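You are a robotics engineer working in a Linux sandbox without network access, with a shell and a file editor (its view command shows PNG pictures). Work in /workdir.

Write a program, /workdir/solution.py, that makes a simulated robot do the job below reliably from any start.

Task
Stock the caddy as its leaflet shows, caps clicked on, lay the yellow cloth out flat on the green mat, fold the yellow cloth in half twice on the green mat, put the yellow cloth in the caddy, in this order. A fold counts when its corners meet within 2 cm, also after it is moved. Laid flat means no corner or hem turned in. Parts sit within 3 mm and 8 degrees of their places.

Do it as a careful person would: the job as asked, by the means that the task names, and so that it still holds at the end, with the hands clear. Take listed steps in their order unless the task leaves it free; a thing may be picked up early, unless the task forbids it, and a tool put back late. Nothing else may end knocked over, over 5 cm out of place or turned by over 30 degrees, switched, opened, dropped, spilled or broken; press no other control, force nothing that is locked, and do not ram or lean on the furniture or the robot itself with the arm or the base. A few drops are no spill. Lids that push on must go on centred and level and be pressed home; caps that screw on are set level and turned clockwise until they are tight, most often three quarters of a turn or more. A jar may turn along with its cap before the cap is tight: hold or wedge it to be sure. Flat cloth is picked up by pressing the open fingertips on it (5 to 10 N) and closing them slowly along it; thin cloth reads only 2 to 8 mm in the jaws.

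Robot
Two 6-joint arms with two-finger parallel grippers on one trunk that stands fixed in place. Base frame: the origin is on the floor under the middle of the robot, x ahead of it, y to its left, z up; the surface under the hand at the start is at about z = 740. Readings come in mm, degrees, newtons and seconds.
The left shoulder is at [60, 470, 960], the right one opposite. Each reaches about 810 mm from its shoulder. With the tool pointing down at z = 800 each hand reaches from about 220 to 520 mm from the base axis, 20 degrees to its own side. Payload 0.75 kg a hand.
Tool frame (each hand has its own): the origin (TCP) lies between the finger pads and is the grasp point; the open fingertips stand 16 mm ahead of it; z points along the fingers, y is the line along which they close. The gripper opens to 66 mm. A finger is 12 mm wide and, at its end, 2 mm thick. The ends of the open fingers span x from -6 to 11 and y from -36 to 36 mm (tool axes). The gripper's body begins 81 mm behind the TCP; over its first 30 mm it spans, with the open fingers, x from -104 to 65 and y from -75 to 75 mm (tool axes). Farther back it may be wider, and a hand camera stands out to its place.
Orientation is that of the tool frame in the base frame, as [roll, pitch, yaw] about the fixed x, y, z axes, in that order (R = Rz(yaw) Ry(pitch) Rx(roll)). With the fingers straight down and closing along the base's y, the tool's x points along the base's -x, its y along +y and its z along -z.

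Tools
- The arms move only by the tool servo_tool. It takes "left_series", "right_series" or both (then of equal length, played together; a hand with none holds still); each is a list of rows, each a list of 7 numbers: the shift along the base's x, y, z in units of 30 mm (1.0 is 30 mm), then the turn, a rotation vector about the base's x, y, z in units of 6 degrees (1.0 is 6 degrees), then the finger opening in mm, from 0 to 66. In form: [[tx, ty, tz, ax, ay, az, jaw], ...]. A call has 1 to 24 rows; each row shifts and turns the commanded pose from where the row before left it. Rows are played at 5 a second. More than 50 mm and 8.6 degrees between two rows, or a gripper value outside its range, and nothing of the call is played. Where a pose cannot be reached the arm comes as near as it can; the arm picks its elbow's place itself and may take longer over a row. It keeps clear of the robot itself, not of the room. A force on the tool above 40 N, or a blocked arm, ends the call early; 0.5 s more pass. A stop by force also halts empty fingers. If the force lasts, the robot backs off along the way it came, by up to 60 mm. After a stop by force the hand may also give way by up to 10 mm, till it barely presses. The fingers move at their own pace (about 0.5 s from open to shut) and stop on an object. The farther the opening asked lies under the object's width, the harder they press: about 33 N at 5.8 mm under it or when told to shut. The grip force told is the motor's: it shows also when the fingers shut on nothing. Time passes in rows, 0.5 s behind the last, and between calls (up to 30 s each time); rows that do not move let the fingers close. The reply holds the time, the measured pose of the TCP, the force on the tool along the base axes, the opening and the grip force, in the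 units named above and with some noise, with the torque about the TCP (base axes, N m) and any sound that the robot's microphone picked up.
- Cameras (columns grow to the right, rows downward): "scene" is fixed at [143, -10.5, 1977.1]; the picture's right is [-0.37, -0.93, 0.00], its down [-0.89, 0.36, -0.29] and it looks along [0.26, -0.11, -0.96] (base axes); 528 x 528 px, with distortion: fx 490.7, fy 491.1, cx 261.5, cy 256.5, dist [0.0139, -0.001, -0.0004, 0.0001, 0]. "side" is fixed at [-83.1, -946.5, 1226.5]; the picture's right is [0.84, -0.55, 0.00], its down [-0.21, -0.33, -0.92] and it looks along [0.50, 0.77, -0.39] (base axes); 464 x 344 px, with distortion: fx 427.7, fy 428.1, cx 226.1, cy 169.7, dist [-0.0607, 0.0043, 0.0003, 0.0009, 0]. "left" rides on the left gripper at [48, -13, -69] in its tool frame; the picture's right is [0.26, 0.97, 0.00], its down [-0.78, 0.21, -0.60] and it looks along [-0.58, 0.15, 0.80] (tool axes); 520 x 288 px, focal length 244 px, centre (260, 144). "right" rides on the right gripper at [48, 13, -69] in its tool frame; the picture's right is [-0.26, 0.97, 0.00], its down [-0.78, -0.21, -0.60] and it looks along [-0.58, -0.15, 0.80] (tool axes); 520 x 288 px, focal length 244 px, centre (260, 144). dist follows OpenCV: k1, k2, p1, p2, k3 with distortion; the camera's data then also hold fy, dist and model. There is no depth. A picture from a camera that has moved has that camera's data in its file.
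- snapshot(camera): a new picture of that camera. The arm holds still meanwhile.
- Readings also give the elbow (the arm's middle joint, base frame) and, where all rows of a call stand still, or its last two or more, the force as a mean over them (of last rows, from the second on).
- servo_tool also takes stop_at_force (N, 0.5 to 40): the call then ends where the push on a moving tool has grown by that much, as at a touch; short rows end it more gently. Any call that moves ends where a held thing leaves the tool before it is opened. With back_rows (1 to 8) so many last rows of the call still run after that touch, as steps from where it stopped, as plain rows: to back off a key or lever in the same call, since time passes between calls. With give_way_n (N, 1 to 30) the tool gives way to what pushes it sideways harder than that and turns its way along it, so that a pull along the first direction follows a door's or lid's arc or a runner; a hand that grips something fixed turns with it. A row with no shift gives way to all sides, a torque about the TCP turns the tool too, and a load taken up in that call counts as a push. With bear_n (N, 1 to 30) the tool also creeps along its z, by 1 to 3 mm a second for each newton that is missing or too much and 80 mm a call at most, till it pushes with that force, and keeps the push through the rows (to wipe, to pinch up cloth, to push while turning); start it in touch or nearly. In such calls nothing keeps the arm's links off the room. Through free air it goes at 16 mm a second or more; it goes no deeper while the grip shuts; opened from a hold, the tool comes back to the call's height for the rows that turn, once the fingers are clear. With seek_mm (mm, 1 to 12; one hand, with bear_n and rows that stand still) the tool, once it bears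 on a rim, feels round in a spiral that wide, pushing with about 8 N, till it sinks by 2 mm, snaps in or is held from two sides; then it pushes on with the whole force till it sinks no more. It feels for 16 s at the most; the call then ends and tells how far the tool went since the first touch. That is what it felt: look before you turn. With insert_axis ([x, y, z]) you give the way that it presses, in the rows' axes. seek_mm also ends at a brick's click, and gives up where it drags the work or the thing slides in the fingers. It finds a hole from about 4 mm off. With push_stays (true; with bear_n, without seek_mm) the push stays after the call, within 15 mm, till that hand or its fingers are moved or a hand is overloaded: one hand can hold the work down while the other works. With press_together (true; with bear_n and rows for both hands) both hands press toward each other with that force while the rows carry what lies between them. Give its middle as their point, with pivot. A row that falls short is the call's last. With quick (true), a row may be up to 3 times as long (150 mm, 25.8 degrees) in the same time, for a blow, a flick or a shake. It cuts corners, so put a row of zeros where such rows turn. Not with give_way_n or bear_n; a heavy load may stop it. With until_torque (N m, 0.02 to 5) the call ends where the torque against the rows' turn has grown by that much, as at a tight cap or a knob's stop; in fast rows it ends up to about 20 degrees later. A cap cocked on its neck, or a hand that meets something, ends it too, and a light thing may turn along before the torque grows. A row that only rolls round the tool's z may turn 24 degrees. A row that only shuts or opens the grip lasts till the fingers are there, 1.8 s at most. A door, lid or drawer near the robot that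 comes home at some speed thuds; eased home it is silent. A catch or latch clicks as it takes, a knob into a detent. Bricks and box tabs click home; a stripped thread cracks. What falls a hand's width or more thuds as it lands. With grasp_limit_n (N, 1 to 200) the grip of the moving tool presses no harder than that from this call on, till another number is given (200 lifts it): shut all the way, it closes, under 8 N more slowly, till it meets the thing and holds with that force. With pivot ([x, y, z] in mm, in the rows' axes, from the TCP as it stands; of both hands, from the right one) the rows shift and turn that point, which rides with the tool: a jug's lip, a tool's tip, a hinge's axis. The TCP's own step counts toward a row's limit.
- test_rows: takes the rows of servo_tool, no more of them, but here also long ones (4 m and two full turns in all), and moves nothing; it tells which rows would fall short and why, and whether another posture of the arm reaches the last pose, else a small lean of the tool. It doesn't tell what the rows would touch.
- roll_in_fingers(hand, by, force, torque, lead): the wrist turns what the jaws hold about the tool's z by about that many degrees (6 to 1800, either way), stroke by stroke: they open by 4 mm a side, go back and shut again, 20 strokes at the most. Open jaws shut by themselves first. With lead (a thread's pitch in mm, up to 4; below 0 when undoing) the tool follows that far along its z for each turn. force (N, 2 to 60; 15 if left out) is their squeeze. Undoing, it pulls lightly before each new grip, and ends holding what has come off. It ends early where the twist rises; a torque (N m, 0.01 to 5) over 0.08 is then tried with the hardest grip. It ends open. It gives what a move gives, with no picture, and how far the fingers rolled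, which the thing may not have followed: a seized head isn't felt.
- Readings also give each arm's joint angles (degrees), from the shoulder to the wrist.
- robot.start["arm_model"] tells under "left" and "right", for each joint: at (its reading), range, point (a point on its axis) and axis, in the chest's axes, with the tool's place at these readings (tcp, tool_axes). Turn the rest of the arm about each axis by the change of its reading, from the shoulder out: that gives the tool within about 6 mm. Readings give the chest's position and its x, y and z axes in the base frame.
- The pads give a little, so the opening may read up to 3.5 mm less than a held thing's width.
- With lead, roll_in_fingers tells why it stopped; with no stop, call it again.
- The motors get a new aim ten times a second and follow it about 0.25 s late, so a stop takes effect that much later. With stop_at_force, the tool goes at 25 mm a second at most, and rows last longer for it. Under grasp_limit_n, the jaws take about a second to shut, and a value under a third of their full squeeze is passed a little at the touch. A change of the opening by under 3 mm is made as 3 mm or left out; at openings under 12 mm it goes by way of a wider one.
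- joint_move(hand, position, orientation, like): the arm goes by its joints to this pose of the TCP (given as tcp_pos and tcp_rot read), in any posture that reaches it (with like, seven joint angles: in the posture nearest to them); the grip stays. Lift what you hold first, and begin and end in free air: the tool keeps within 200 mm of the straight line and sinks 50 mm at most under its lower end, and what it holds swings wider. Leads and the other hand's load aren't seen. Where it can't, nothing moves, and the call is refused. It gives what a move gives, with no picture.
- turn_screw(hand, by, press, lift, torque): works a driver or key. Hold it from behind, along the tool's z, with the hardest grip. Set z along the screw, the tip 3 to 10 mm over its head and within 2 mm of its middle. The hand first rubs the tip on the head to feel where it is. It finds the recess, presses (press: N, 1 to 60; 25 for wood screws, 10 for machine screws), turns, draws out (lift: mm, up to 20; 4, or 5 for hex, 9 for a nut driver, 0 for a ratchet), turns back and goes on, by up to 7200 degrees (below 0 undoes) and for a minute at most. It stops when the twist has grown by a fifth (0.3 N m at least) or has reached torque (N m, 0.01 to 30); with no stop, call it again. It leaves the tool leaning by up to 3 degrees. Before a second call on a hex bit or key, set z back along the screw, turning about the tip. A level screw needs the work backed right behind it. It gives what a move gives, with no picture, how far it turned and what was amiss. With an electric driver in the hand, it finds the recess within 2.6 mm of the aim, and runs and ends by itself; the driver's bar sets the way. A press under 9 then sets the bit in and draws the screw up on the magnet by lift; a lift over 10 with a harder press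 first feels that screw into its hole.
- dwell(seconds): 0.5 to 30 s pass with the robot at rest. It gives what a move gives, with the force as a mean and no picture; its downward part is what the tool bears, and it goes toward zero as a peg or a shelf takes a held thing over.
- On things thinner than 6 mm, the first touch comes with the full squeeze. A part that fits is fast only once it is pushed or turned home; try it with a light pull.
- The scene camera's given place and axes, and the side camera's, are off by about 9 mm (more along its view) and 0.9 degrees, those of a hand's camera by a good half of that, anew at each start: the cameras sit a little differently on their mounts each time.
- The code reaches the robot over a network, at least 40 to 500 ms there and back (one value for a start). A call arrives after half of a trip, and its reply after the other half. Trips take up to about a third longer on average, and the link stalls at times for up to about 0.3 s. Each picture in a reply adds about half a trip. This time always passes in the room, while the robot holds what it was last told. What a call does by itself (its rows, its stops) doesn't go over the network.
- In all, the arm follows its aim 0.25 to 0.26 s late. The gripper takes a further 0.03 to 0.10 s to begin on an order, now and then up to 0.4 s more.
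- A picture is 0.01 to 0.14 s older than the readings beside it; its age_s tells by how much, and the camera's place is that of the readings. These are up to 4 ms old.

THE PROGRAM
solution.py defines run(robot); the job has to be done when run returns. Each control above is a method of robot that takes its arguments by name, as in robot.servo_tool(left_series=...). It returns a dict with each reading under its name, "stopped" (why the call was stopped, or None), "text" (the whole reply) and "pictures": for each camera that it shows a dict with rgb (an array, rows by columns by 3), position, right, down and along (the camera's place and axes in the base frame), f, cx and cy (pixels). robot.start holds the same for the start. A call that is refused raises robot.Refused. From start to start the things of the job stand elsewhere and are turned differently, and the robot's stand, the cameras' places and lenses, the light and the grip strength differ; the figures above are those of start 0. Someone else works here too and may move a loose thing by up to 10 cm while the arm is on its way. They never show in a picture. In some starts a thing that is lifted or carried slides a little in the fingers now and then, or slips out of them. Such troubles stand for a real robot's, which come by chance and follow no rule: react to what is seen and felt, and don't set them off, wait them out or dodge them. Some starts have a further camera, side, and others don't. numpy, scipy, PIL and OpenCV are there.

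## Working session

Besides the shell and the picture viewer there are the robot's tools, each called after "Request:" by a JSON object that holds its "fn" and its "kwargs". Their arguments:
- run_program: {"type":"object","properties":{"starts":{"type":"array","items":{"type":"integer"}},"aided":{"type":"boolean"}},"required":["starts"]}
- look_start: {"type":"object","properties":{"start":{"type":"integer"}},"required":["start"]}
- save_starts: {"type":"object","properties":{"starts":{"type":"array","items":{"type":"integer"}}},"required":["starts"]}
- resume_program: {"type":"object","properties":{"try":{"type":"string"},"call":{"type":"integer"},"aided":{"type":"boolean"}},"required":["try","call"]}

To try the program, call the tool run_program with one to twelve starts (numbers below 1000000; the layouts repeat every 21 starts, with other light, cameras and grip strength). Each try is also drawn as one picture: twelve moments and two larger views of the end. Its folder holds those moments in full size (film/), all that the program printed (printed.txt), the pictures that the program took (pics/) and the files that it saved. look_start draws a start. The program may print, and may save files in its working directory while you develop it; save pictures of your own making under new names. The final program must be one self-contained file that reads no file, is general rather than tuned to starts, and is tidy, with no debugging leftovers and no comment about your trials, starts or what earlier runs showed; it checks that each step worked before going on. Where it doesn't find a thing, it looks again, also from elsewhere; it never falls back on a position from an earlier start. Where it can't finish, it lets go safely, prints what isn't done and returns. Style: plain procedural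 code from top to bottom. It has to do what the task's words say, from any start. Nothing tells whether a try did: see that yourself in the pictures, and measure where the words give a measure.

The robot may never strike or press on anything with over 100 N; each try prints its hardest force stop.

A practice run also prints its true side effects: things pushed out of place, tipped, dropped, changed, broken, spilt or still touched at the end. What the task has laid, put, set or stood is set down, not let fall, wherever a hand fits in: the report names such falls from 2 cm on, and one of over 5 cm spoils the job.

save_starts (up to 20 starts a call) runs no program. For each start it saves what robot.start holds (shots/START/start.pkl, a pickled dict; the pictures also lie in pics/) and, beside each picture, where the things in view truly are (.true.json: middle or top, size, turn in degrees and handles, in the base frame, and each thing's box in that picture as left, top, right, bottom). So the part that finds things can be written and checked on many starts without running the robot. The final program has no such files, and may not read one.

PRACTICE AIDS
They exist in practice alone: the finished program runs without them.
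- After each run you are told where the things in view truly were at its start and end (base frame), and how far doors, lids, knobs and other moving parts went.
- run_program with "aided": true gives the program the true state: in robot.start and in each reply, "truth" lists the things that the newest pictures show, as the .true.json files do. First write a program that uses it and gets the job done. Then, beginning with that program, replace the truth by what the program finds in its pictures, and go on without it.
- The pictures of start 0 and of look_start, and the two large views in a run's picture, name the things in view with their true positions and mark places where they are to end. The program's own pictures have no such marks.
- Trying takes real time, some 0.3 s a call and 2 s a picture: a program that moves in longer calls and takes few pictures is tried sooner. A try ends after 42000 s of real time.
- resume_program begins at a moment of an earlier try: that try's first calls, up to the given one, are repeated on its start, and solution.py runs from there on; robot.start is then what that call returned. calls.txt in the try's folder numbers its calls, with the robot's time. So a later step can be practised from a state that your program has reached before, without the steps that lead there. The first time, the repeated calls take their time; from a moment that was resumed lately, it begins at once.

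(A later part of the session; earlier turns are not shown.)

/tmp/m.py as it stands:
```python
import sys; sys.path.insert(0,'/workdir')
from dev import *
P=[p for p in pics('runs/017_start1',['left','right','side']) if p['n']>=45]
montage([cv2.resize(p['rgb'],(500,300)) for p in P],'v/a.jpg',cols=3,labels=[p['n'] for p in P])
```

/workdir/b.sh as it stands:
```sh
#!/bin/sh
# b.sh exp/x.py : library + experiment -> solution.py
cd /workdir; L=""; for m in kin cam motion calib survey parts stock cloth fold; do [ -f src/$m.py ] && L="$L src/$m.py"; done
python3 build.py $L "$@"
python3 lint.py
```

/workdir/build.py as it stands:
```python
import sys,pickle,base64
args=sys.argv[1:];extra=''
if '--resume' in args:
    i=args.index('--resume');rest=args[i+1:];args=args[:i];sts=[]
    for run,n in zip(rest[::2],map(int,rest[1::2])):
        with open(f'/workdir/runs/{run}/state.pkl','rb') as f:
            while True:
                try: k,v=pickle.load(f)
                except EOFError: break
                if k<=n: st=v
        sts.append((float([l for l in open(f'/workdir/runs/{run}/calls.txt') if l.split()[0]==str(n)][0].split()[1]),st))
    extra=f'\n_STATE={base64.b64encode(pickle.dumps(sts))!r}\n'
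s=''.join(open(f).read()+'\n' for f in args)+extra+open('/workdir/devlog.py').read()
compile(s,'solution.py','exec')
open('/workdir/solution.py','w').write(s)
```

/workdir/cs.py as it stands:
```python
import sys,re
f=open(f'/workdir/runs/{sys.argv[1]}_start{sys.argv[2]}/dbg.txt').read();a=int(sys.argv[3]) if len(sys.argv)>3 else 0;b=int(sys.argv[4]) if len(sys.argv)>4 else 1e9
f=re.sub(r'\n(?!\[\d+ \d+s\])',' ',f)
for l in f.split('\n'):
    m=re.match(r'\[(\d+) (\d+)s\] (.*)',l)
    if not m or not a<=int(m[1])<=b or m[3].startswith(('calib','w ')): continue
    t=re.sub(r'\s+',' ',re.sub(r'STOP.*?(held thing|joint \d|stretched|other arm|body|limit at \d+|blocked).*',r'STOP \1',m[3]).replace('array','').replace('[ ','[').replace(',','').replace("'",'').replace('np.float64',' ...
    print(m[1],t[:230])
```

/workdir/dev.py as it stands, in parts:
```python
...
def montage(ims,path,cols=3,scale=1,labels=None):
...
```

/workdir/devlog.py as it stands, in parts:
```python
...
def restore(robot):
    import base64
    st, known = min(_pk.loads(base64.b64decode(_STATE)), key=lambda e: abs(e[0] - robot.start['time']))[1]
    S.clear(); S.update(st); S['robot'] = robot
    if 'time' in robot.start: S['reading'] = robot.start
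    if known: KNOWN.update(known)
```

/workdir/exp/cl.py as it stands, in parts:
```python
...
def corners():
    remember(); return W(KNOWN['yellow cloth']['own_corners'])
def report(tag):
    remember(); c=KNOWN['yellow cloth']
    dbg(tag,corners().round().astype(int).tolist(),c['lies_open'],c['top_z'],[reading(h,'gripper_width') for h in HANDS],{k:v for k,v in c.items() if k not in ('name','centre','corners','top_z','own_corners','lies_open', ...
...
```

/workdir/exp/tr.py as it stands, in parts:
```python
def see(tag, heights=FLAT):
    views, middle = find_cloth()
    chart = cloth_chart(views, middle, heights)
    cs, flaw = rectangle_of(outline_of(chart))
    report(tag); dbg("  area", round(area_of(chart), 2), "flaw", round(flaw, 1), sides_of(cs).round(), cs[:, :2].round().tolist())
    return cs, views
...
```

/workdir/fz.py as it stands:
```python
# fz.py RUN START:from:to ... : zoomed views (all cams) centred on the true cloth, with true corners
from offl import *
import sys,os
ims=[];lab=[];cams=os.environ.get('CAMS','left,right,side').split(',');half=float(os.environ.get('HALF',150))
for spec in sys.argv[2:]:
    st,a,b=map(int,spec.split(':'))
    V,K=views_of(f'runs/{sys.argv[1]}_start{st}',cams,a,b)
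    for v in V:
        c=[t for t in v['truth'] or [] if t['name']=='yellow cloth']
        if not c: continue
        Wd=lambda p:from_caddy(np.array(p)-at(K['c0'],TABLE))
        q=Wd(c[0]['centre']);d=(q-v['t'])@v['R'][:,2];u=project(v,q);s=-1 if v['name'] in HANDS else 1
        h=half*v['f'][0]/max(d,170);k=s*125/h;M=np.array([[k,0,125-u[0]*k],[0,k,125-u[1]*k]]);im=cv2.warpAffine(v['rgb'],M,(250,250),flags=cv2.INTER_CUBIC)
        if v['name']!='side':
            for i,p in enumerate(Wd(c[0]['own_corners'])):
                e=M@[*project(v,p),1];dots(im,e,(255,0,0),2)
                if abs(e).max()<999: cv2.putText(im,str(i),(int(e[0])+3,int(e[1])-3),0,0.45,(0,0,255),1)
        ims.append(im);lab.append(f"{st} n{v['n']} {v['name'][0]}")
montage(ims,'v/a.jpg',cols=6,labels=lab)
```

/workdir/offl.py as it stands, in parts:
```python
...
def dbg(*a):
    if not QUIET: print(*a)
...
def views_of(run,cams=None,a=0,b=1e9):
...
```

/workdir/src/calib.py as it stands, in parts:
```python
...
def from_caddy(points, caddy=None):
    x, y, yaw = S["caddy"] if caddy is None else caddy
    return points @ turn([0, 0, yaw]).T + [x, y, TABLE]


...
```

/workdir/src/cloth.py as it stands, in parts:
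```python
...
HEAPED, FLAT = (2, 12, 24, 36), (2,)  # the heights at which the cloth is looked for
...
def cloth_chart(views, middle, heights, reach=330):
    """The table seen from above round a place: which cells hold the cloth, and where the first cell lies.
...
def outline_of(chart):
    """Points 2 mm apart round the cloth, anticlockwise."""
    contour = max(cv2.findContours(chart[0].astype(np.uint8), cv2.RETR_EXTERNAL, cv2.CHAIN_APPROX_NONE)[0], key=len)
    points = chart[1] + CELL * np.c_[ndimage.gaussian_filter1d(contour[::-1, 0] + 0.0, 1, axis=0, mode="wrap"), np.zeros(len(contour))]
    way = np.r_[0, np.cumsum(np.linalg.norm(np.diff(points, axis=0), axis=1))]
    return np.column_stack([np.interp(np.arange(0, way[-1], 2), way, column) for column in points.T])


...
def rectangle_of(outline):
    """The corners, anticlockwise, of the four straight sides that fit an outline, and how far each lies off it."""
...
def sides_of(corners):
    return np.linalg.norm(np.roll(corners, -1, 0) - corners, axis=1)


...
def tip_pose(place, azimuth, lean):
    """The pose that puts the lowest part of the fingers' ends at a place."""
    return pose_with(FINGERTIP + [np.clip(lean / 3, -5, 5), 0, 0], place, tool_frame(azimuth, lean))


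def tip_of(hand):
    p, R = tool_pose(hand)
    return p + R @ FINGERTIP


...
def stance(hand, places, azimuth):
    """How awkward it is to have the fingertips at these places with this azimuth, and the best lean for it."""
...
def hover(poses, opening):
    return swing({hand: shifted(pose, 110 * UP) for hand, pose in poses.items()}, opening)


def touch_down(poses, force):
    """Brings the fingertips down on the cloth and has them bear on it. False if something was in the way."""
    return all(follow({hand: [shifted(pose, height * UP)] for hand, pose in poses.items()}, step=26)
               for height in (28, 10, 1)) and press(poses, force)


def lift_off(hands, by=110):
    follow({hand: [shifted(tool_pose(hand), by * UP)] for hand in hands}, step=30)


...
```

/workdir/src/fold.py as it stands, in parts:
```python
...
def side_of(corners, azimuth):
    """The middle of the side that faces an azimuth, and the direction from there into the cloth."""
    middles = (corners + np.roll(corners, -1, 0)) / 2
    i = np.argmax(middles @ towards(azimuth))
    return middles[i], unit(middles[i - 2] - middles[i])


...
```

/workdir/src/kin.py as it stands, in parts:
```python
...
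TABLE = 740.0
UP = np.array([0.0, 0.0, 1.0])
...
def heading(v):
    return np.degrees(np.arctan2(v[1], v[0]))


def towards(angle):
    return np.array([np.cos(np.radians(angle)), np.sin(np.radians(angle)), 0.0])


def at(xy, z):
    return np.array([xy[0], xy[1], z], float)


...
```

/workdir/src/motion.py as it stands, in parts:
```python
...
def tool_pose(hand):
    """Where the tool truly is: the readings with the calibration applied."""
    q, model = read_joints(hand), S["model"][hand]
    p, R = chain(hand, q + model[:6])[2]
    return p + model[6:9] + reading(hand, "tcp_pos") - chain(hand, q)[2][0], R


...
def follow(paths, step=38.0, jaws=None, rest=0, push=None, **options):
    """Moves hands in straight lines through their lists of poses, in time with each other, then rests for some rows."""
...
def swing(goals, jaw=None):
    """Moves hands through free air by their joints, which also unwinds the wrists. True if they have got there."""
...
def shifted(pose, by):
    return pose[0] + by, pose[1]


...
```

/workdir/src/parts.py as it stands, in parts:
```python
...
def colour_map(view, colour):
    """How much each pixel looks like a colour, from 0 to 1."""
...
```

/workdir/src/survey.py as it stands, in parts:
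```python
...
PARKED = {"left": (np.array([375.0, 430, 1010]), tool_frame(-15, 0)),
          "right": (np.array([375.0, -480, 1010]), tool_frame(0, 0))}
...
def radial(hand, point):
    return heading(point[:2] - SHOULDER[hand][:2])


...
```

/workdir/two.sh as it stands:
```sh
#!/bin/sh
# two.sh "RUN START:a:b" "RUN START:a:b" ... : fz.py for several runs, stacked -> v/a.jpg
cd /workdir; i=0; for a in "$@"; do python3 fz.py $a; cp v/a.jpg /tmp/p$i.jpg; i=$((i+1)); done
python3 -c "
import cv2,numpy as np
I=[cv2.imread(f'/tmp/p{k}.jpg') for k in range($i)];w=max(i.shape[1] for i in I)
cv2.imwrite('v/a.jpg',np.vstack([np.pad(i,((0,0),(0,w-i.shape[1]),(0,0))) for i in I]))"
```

```bash
cd /workdir; python3 cs.py 029 3 | cut -c1-150; python3 cs.py 030 6 | cut -c1-150; CAMS=left,right,side HALF=160 ./two.sh "029 3:12:99" "030 6:12:99"
```

```text
5 FOLD1 [[500 -131 741|496 155 744|510 167 741|506 -128 742]] 0.51 756.0 [65.5 65.5]
5 area 0.54 flaw 5.5 [150. 299. 147. 302.|[355.0 -130.0|505.0 -135.0|511.0 164.0|364.0 172.0]]
13 pinch [(left ([433.3 144.8 741. ]) 3.6)|14.0]
13 pinched [[499 -121 741|490 166 741|483 177 744|505 -115 742]] 0.49 767.0 [3.6 65.5]
18 pulled [[487 156 741|490 448 755|496 454 774|494 164 742]] 0.49 783.0 [3.1 65.5]
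21 mid [[487 157 741|474 304 822|495 287 826|494 165 742]] 0.34 846.0 [3.1 65.5]
24 over [[487 157 741|481 214 755|499 197 760|493 165 742]] 0.28 777.0 [3.1 65.5]
27 open [[487 157 741|486 213 747|498 195 748|493 165 742]] 0.28 770.0 [14.1 65.5]
28 STOP joint 2
30 swept [[487 157 741|491 212 746|500 195 743|493 165 742]] 0.28 762.0 [14.1 65.5]
36 FOLD2 [[487 157 741|492 213 746|500 195 743|493 165 742]] 0.28 762.0 [66.0 65.5]
36 area 0.3 flaw 5.3 [149. 170. 153. 158.|[342.0 169.0|490.0 157.0|506.0 326.0|353.0 327.0]]
5 FOLD1 [[447 -130 741|451 161 741|452 167 742|450 -128 744]] 0.51 752.0 [65.5 65.5]
5 area 0.53 flaw 5.7 [146. 300. 149. 302.|[305.0 -131.0|451.0 -131.0|455.0 169.0|306.0 171.0]]
13 pinch [(left ([381.4 145.9 742.1]) 4.8)|12.8]
13 pinched [[444 -128 741|442 164 741|443 178 745|449 -115 743]] 0.48 763.0 [4.8 65.5]
18 hang [[398 337 741|329 494 842|430 468 1014|424 410 742]] 0.16 1027.0 [2.2 65.5]
21 half [[398 337 741|325 278 747|443 150 842|433 355 741]] 0.38 852.0 [2.2 65.5]
24 over [[398 337 741|325 279 744|423 342 754|433 355 741]] 0.28 798.0 [2.2 65.5]
27 down [[398 337 741|325 279 745|438 333 752|433 355 741]] 0.29 772.0 [2.2 65.5]
35 FOLD2 [[398 337 741|324 278 745|442 333 754|433 355 741]] 0.29 772.0 [66.0 65.5]
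35 area 0.3 flaw 34.4 [158. 188. 148. 163.|[324.0 202.0|482.0 209.0|418.0 385.0|273.0 357.0]]
```

View /workdir/v/a.jpg

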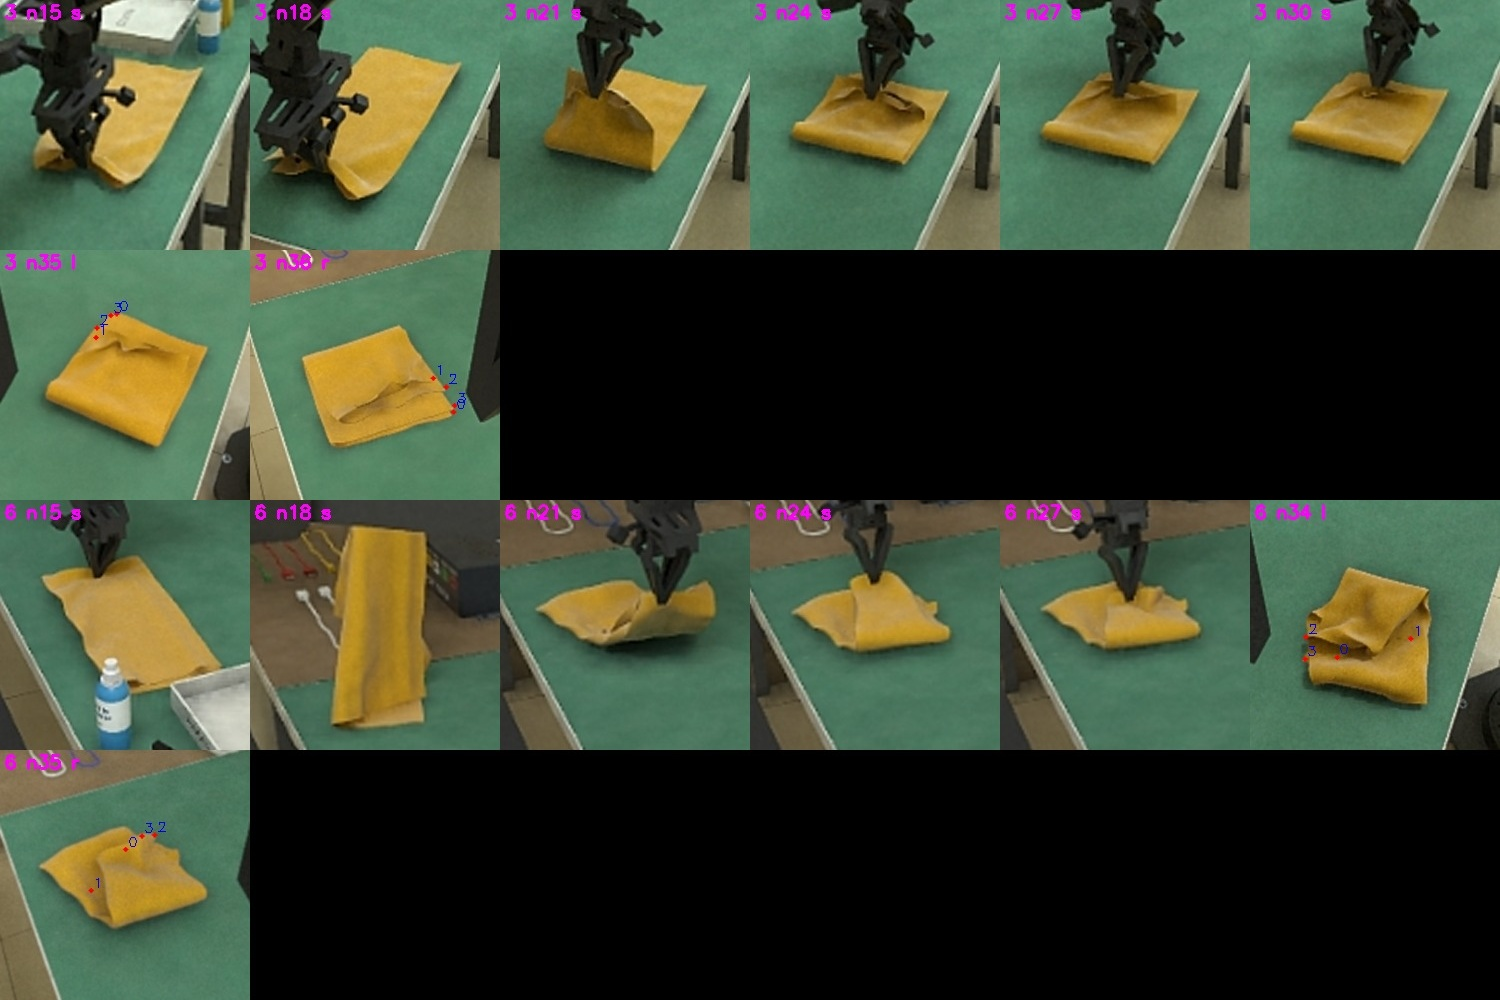

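```bash
cd /workdir
cat > t23.py <<'E'
from offl import *
import re
np.set_printoptions(precision=1,suppress=True,linewidth=200)
for run,st,n in (('022',3,74),('022',6,79),('022',13,97),('022',7,115),('022',14,181)):
    r=f'runs/{run}_start{st}';V,K=views_of(r,None,n-3,n)
    c=[t for t in V[-1]['truth'] if t['name']=='yellow cloth'][0];T=from_caddy(np.array(c['own_corners'])-at(K['c0'],TABLE))
    T=T[np.argsort([heading(q-T.mean(0)) for q in T])]
    print(st,'true sides',sides_of(T),'mids',[side_of(T,a)[0][:2] for a in (90,-90)])
    for nm,vs in [('all',V)]+[(v['name'],[v]) for v in V]:
        cs,fl=rectangle_of(outline_of(cloth_chart(vs,T.mean(0),FLAT)))
        print('   ',nm,sides_of(cs),[side_of(cs,a)[0][:2]-side_of(T,a)[0][:2] for a in (90,-90)],round(fl,1))
    for l in open(r+'/dbg.txt'):
        k=int(l[1:].split()[0])
        if n<k<n+14 and ' pinch ' in l: print('   ',re.findall(r'array\(\[(.*?)\]',l))
E
python3 t23.py
```

```text
3 true sides [294.7 296.4 289.5 287.1] mids [array([474.7, 187.9]), array([ 488.8, -103.5])]
    all [301.8 298.5 288.9 290.9] [array([-4.4,  2.5]), array([-2.2, -0.3])] 6.8
    scene [297.2 295.8 289.9 292.4] [array([-2.3,  3.6]), array([-1.9,  1.2])] 9.5
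    left [300.1 298.2 284.1 288.6] [array([-4.9,  1.1]), array([ 0.2, -0.1])] 26.9
    right [282.4 292.6 291.6 299.1] [array([-5.3,  4.2]), array([-12.3,  -0.2])] 56.6
    ['470.9, 172.3, 740.9', '485.7, -86. , 738.2']
6 true sides [295.1 289.1 295.1 295. ] mids [array([427.1, 192.5]), array([434.7, -99.4])]
    all [296.7 292.8 296.9 299.9] [array([1.3, 2.4]), array([ 0.7, -2. ])] 5.2
    scene [294.1 291.4 296.5 298.5] [array([0.1, 1.7]), array([-0.6, -1.3])] 4.6
    left [295.4 292.1 291.7 297.7] [array([0.8, 2.1]), array([ 2.5, -0.8])] 44.2
    right [287.6 292.  299.1 299.2] [array([2.7, 1.5]), array([-2.8, -2.1])] 19.7
    ['428.9, 177.9, 741.5', '434.6, -85.2, 739. ']
13 true sides [292. 293. 296. 296.] mids [array([435.3, 193. ]), array([ 435.2, -101.5])]
    all [296.4 294.7 292.  299.1] [array([0.6, 0.3]), array([ 1.9, -2.1])] 5.8
    scene [293.9 292.9 293.7 298. ] [array([-0.6,  0.1]), array([-0.6, -0.8])] 5.6
    left [298.3 295.8 284.  297.1] [array([-1.4, -0.7]), array([ 6.2, -2.5])] 16.2
    right [286.3 292.5 294.5 297.9] [array([-0.2, -0.5]), array([-4. , -1.1])] 40.4
    ['438.3, 177.2, 739. ', '433.2, -90.2, 737.6']
7 true sides [292.2 291.2 293.1 294.3] mids [array([436.1, 185.1]), array([ 446. , -107.4])]
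    all [289.5 296.2 293.6 298.8] [array([-0.5, -0.5]), array([ 6.8, -5. ])] 7.3
    scene [289.2 293.7 294.5 297.4] [array([-1.3,  0.2]), array([ 3.1, -2.4])] 5.8
    left [292.5 295.  285.8 299.2] [array([-2.9, -1.1]), array([12. , -4.6])] 11.5
    right [282.3 291.9 292.7 294.8] [array([-2.2, -4.2]), array([ 2.3, -4.6])] 41.7
    ['437.5, 167.8, 740.2', '449.3, -95.3, 737.6']
14 true sides [296.3 294.3 294.3 295.3] mids [array([438.8, 177.9]), array([ 452.4, -116.5])]
    all [295.4 299.1 295.4 298.4] [array([-1.1,  1.1]), array([-0.5, -2.9])] 5.6
    scene [294.7 297.1 294.7 296.2] [array([-0.7,  1.1]), array([-0.2, -0.8])] 4.5
    left [294.3 296.9 290.7 296.1] [array([-1.8,  0.3]), array([-0.9, -1.4])] 6.0
    right [285.8 295.4 295.1 294.8] [array([-1.1, -2.5]), array([-5.1, -2.9])] 31.1
    ['439.1, 164. , 740.1', ' 452.1, -104. ,  739.3']
```

```bash
cd /workdir && CAMS=left,right,side HALF=175 python3 fz.py 022 7:113:136 13:95:118 3:72:95
```

```text
(no output)
```

View /workdir/v/a.jpg

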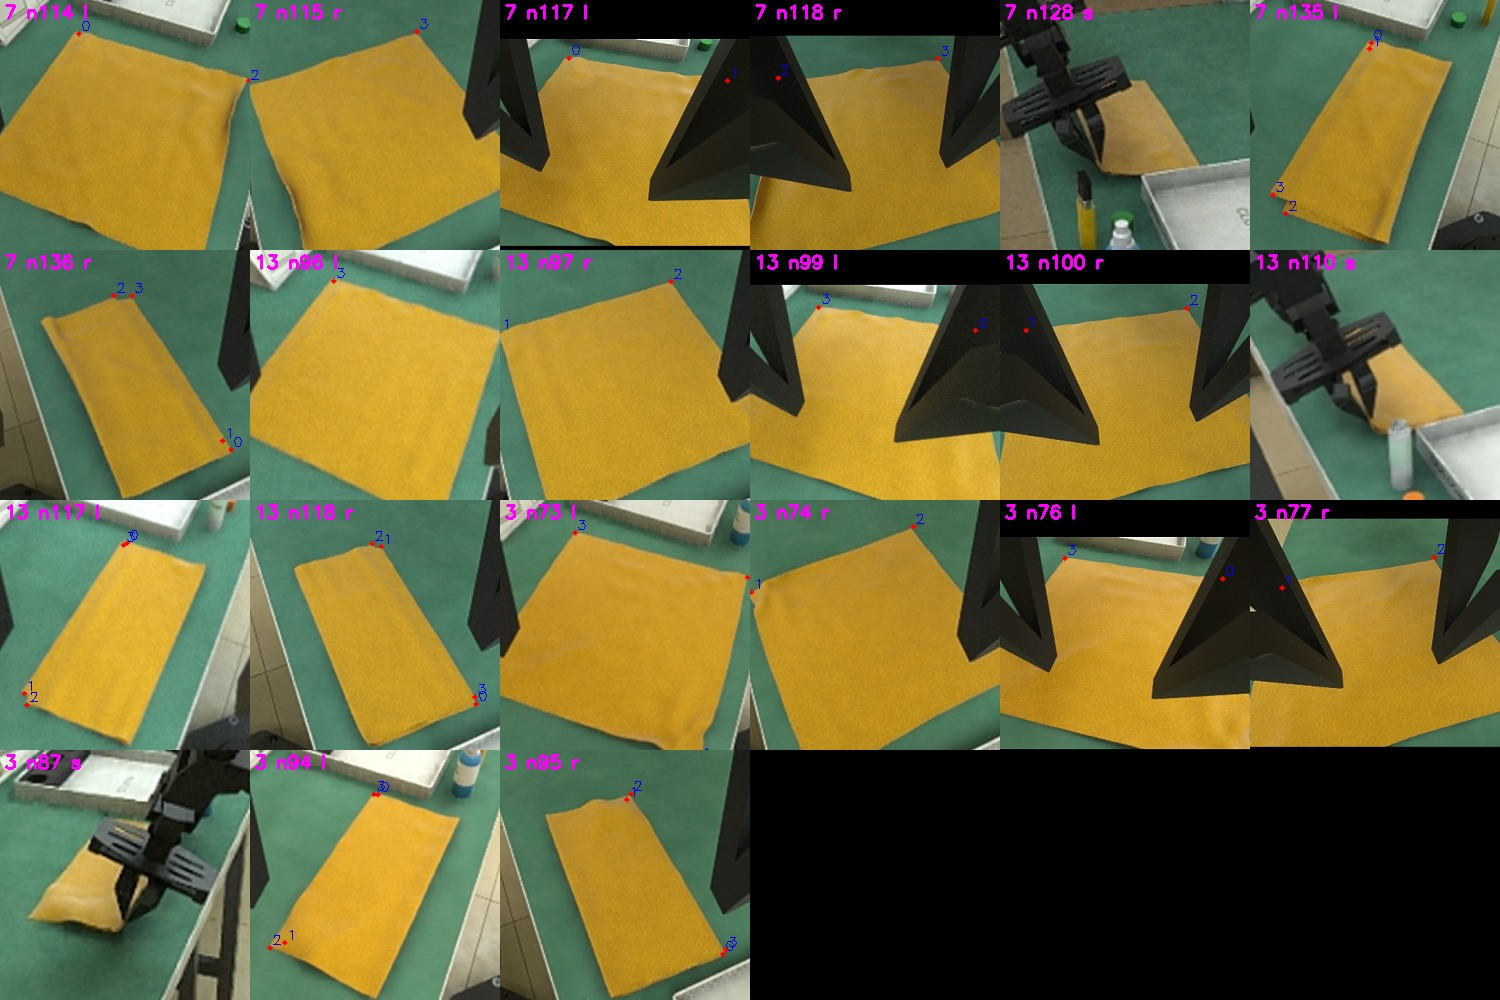

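```bash
cd /workdir && cat > exp/f5.py <<'E'
def stroke(hand, a, by, force, lean=0, jaw=0):
    az = radial(hand, a); l = max(lean, stance(hand, [a, a + by], az)[1]); pose = tip_pose(a, az, l)
    swing({hand: shifted(pose, 40 * UP)}, jaw); touch_down({hand: pose}, force); t0 = tip_of(hand); c0 = corners()
    follow({hand: [shifted(tool_pose(hand), by)]}, step=8, push=-force * UP)
    t1 = tip_of(hand); lift_off([hand], 40)
    dbg(hand, force, l, 'tip z', round(t0[2] - TABLE, 1), 'moved', (t1 - t0).round(), 'corners', (corners() - c0).round().astype(int).tolist())
def run(robot):
    restore(robot); X, Y = towards(0), towards(90)
    report('start'); c = corners(); hover({'right': tip_pose(at(c[0], TABLE), 40, 0), 'left': PARKED['left']}, 0)
    for force, by in ((2, 14 * X), (4, -14 * X), (7, 14 * X), (12, -14 * X), (4, 14 * Y), (7, -14 * Y)):
        c = corners(); stroke('right', at((c[0] + c[3]) / 2, TABLE) - 45 * X + 40 * Y, by, force)
    swing({'right': PARKED['right']}); c = corners(); hover({'left': tip_pose(at(c[1], TABLE), -40, 0)}, 0)
    for force, by in ((2, 14 * X), (4, -14 * X), (7, 14 * X), (4, 80 * X)):
        c = corners(); stroke('left', at((c[1] + c[2]) / 2, TABLE) - 40 * X - 40 * Y, by, force)
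    see('end')
E
./b.sh exp/cl.py exp/tr.py exp/f5.py --resume 022_start6 96
```

```text
undefined TAB in quick_prepare
duplicates []
```

Request:
{"fn": "resume_program", "kwargs": {"try": "022_start6", "call": 96, "aided": true}}

```text
start 6: the program ran to its end; ended at 240 s after 78 calls; force stops 0; side effects: none; picture: runs/031_start6/film.png
truly, at the start (base frame, mm): blue spray bottle middle [288.0, -202.0, 793.0], turned -95.0 degrees; swab tube middle [374.0, -412.0, 781.0], turned -82.0 degrees; yellow dusting brush middle [292.0, -328.0, 785.0], turned -67.0 degrees; red air puffer middle [394.0, -41.0, 796.0], turned -152.0 degrees; orange spray cap middle [329.0, -424.0, 752.0], turned -143.0 degrees; green swab lid middle [361.0, -104.0, 748.0], turned 57.0 degrees; yellow cloth middle [506.0, 65.0, 756.0], its own corners [[463.0, 108.0, 741.0], [424.0, 38.0, 754.0], [586.0, -8.0, 741.0], [534.0, 128.0, 742.0]], 29% lying open; green mat top [574.0, 15.0, 740.0], turned -90.0 degrees; caddy top [471.0, -260.0, 744.0], turned -90.0 degrees; white cleaning caddy middle [500.0, -260.0, 754.0], turned -90.0 degrees; caddy leaflet middle [764.0, -210.0, 873.0], turned -95.0 degrees
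truly, at the end (base frame, mm): blue spray bottle middle [288.0, -202.0, 793.0], turned -95.0 degrees; swab tube middle [374.0, -412.0, 781.0], turned -82.0 degrees; yellow dusting brush middle [292.0, -328.0, 785.0], turned -67.0 degrees; red air puffer middle [486.0, -543.0, 763.0], turned 168.0 degrees; orange spray cap middle [329.0, -424.0, 752.0], turned -143.0 degrees; green swab lid middle [416.0, -446.0, 748.0], turned 160.0 degrees; yellow cloth middle [422.0, 9.0, 743.0], its own corners [[439.0, -149.0, 741.0], [532.0, 131.0, 741.0], [546.0, 113.0, 741.0], [426.0, -156.0, 742.0]], 52% lying open; green mat top [574.0, 15.0, 740.0], turned -90.0 degrees; caddy top [471.0, -260.0, 744.0], turned -90.0 degrees; white cleaning caddy middle [500.0, -260.0, 754.0], turned -90.0 degrees
```

```bash
cd /workdir; python3 cs.py 031 6 | cut -c1-170
```

```text
0 start [[447 -130 741|451 161 741|452 167 742|450 -128 744]] 0.51 752.0 [65.5 65.5]
8 right 2 0 tip z 0.7 moved [9. 1. -1.] corners [[0 0 0|0 0 0|0 0 0|8 3 -2]]
15 right 4 0 tip z -0.4 moved [-10. -5. -0.] corners [[0 0 0|0 0 0|1 -4 0|-13 -8 1]]
22 right 7 0 tip z -0.8 moved [5. 3. 0.] corners [[1 0 0|0 0 0|-1 0 0|5 3 0]]
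29 right 12 0 tip z -0.6 moved [-8. -6. -0.] corners [[-6 -4 0|0 -2 0|2 -5 0|-12 -10 -1]]
36 right 4 0 tip z -0.4 moved [3. 9. -0.] corners [[-1 1 0|0 0 0|0 0 0|2 4 0]]
43 right 7 0 tip z -0.4 moved [-6. -11. 0.] corners [[0 -1 0|0 0 0|6 -12 0|-8 -12 -1]]
52 left 2 0 tip z 2.2 moved [10. -4. 0.] corners [[0 0 0|1 0 0|9 -6 -4|0 -1 0]]
59 left 4 0 tip z 2.3 moved [-8. 4. 0.] corners [[0 0 0|0 0 0|-9 6 1|0 1 0]]
66 left 7 0 tip z 2.0 moved [4. -3. 0.] corners [[0 0 0|0 -1 0|5 -5 -3|0 0 0]]
73 left 4 5 tip z 2.5 moved [66. -13. -0.] corners [[-5 -9 0|71 -20 0|71 -20 0|-8 -4 0]]
78 end [[436 -143 741|524 139 741|538 121 741|423 -150 742]] 0.52 755.0 [66.0 66.0]
78 area 0.54 flaw 13.4 [152. 319. 144. 294.|[293.0 -93.0|427.0 -164.0|542.0 134.0|405.0 178.0]]
```

```bash
cd /workdir
cat > t24.py <<'E'
from offl import *
ims=[];lab=[]
for r,a,b in (('031_start6',77,78),('022_start7',135,136),('022_start13',117,118),('029_start3',35,36),('022_start3',94,95),('022_start19',221,222)):
    V,K=views_of('runs/'+r,['left','right'],a,b)
    for v in V:
        m=colour_map(v,'cloth')>0.5;ys,xs=np.nonzero(ndimage.binary_opening(m,iterations=4));c=np.array([xs.mean(),ys.mean()])
        g=v['rgb'][...,:2].astype(np.float32).sum(2);lo,hi=np.percentile(g[ndimage.binary_erosion(m,iterations=3)],(0.5,99.5))
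        g=np.clip((g-lo)/(hi-lo)*0.7+0.2,0,1)*255
        k=2.2;M=np.array([[k,0,200-c[0]*k],[0,k,200-c[1]*k]]);ims.append(np.dstack([cv2.warpAffine(g,M,(400,400),flags=cv2.INTER_CUBIC).clip(0,255).astype(np.uint8)]*3));lab.append(r+v['name'][0])
montage(ims,'v/a.jpg',cols=4,labels=lab)
E
python3 t24.py
```

```text
(no output)
```

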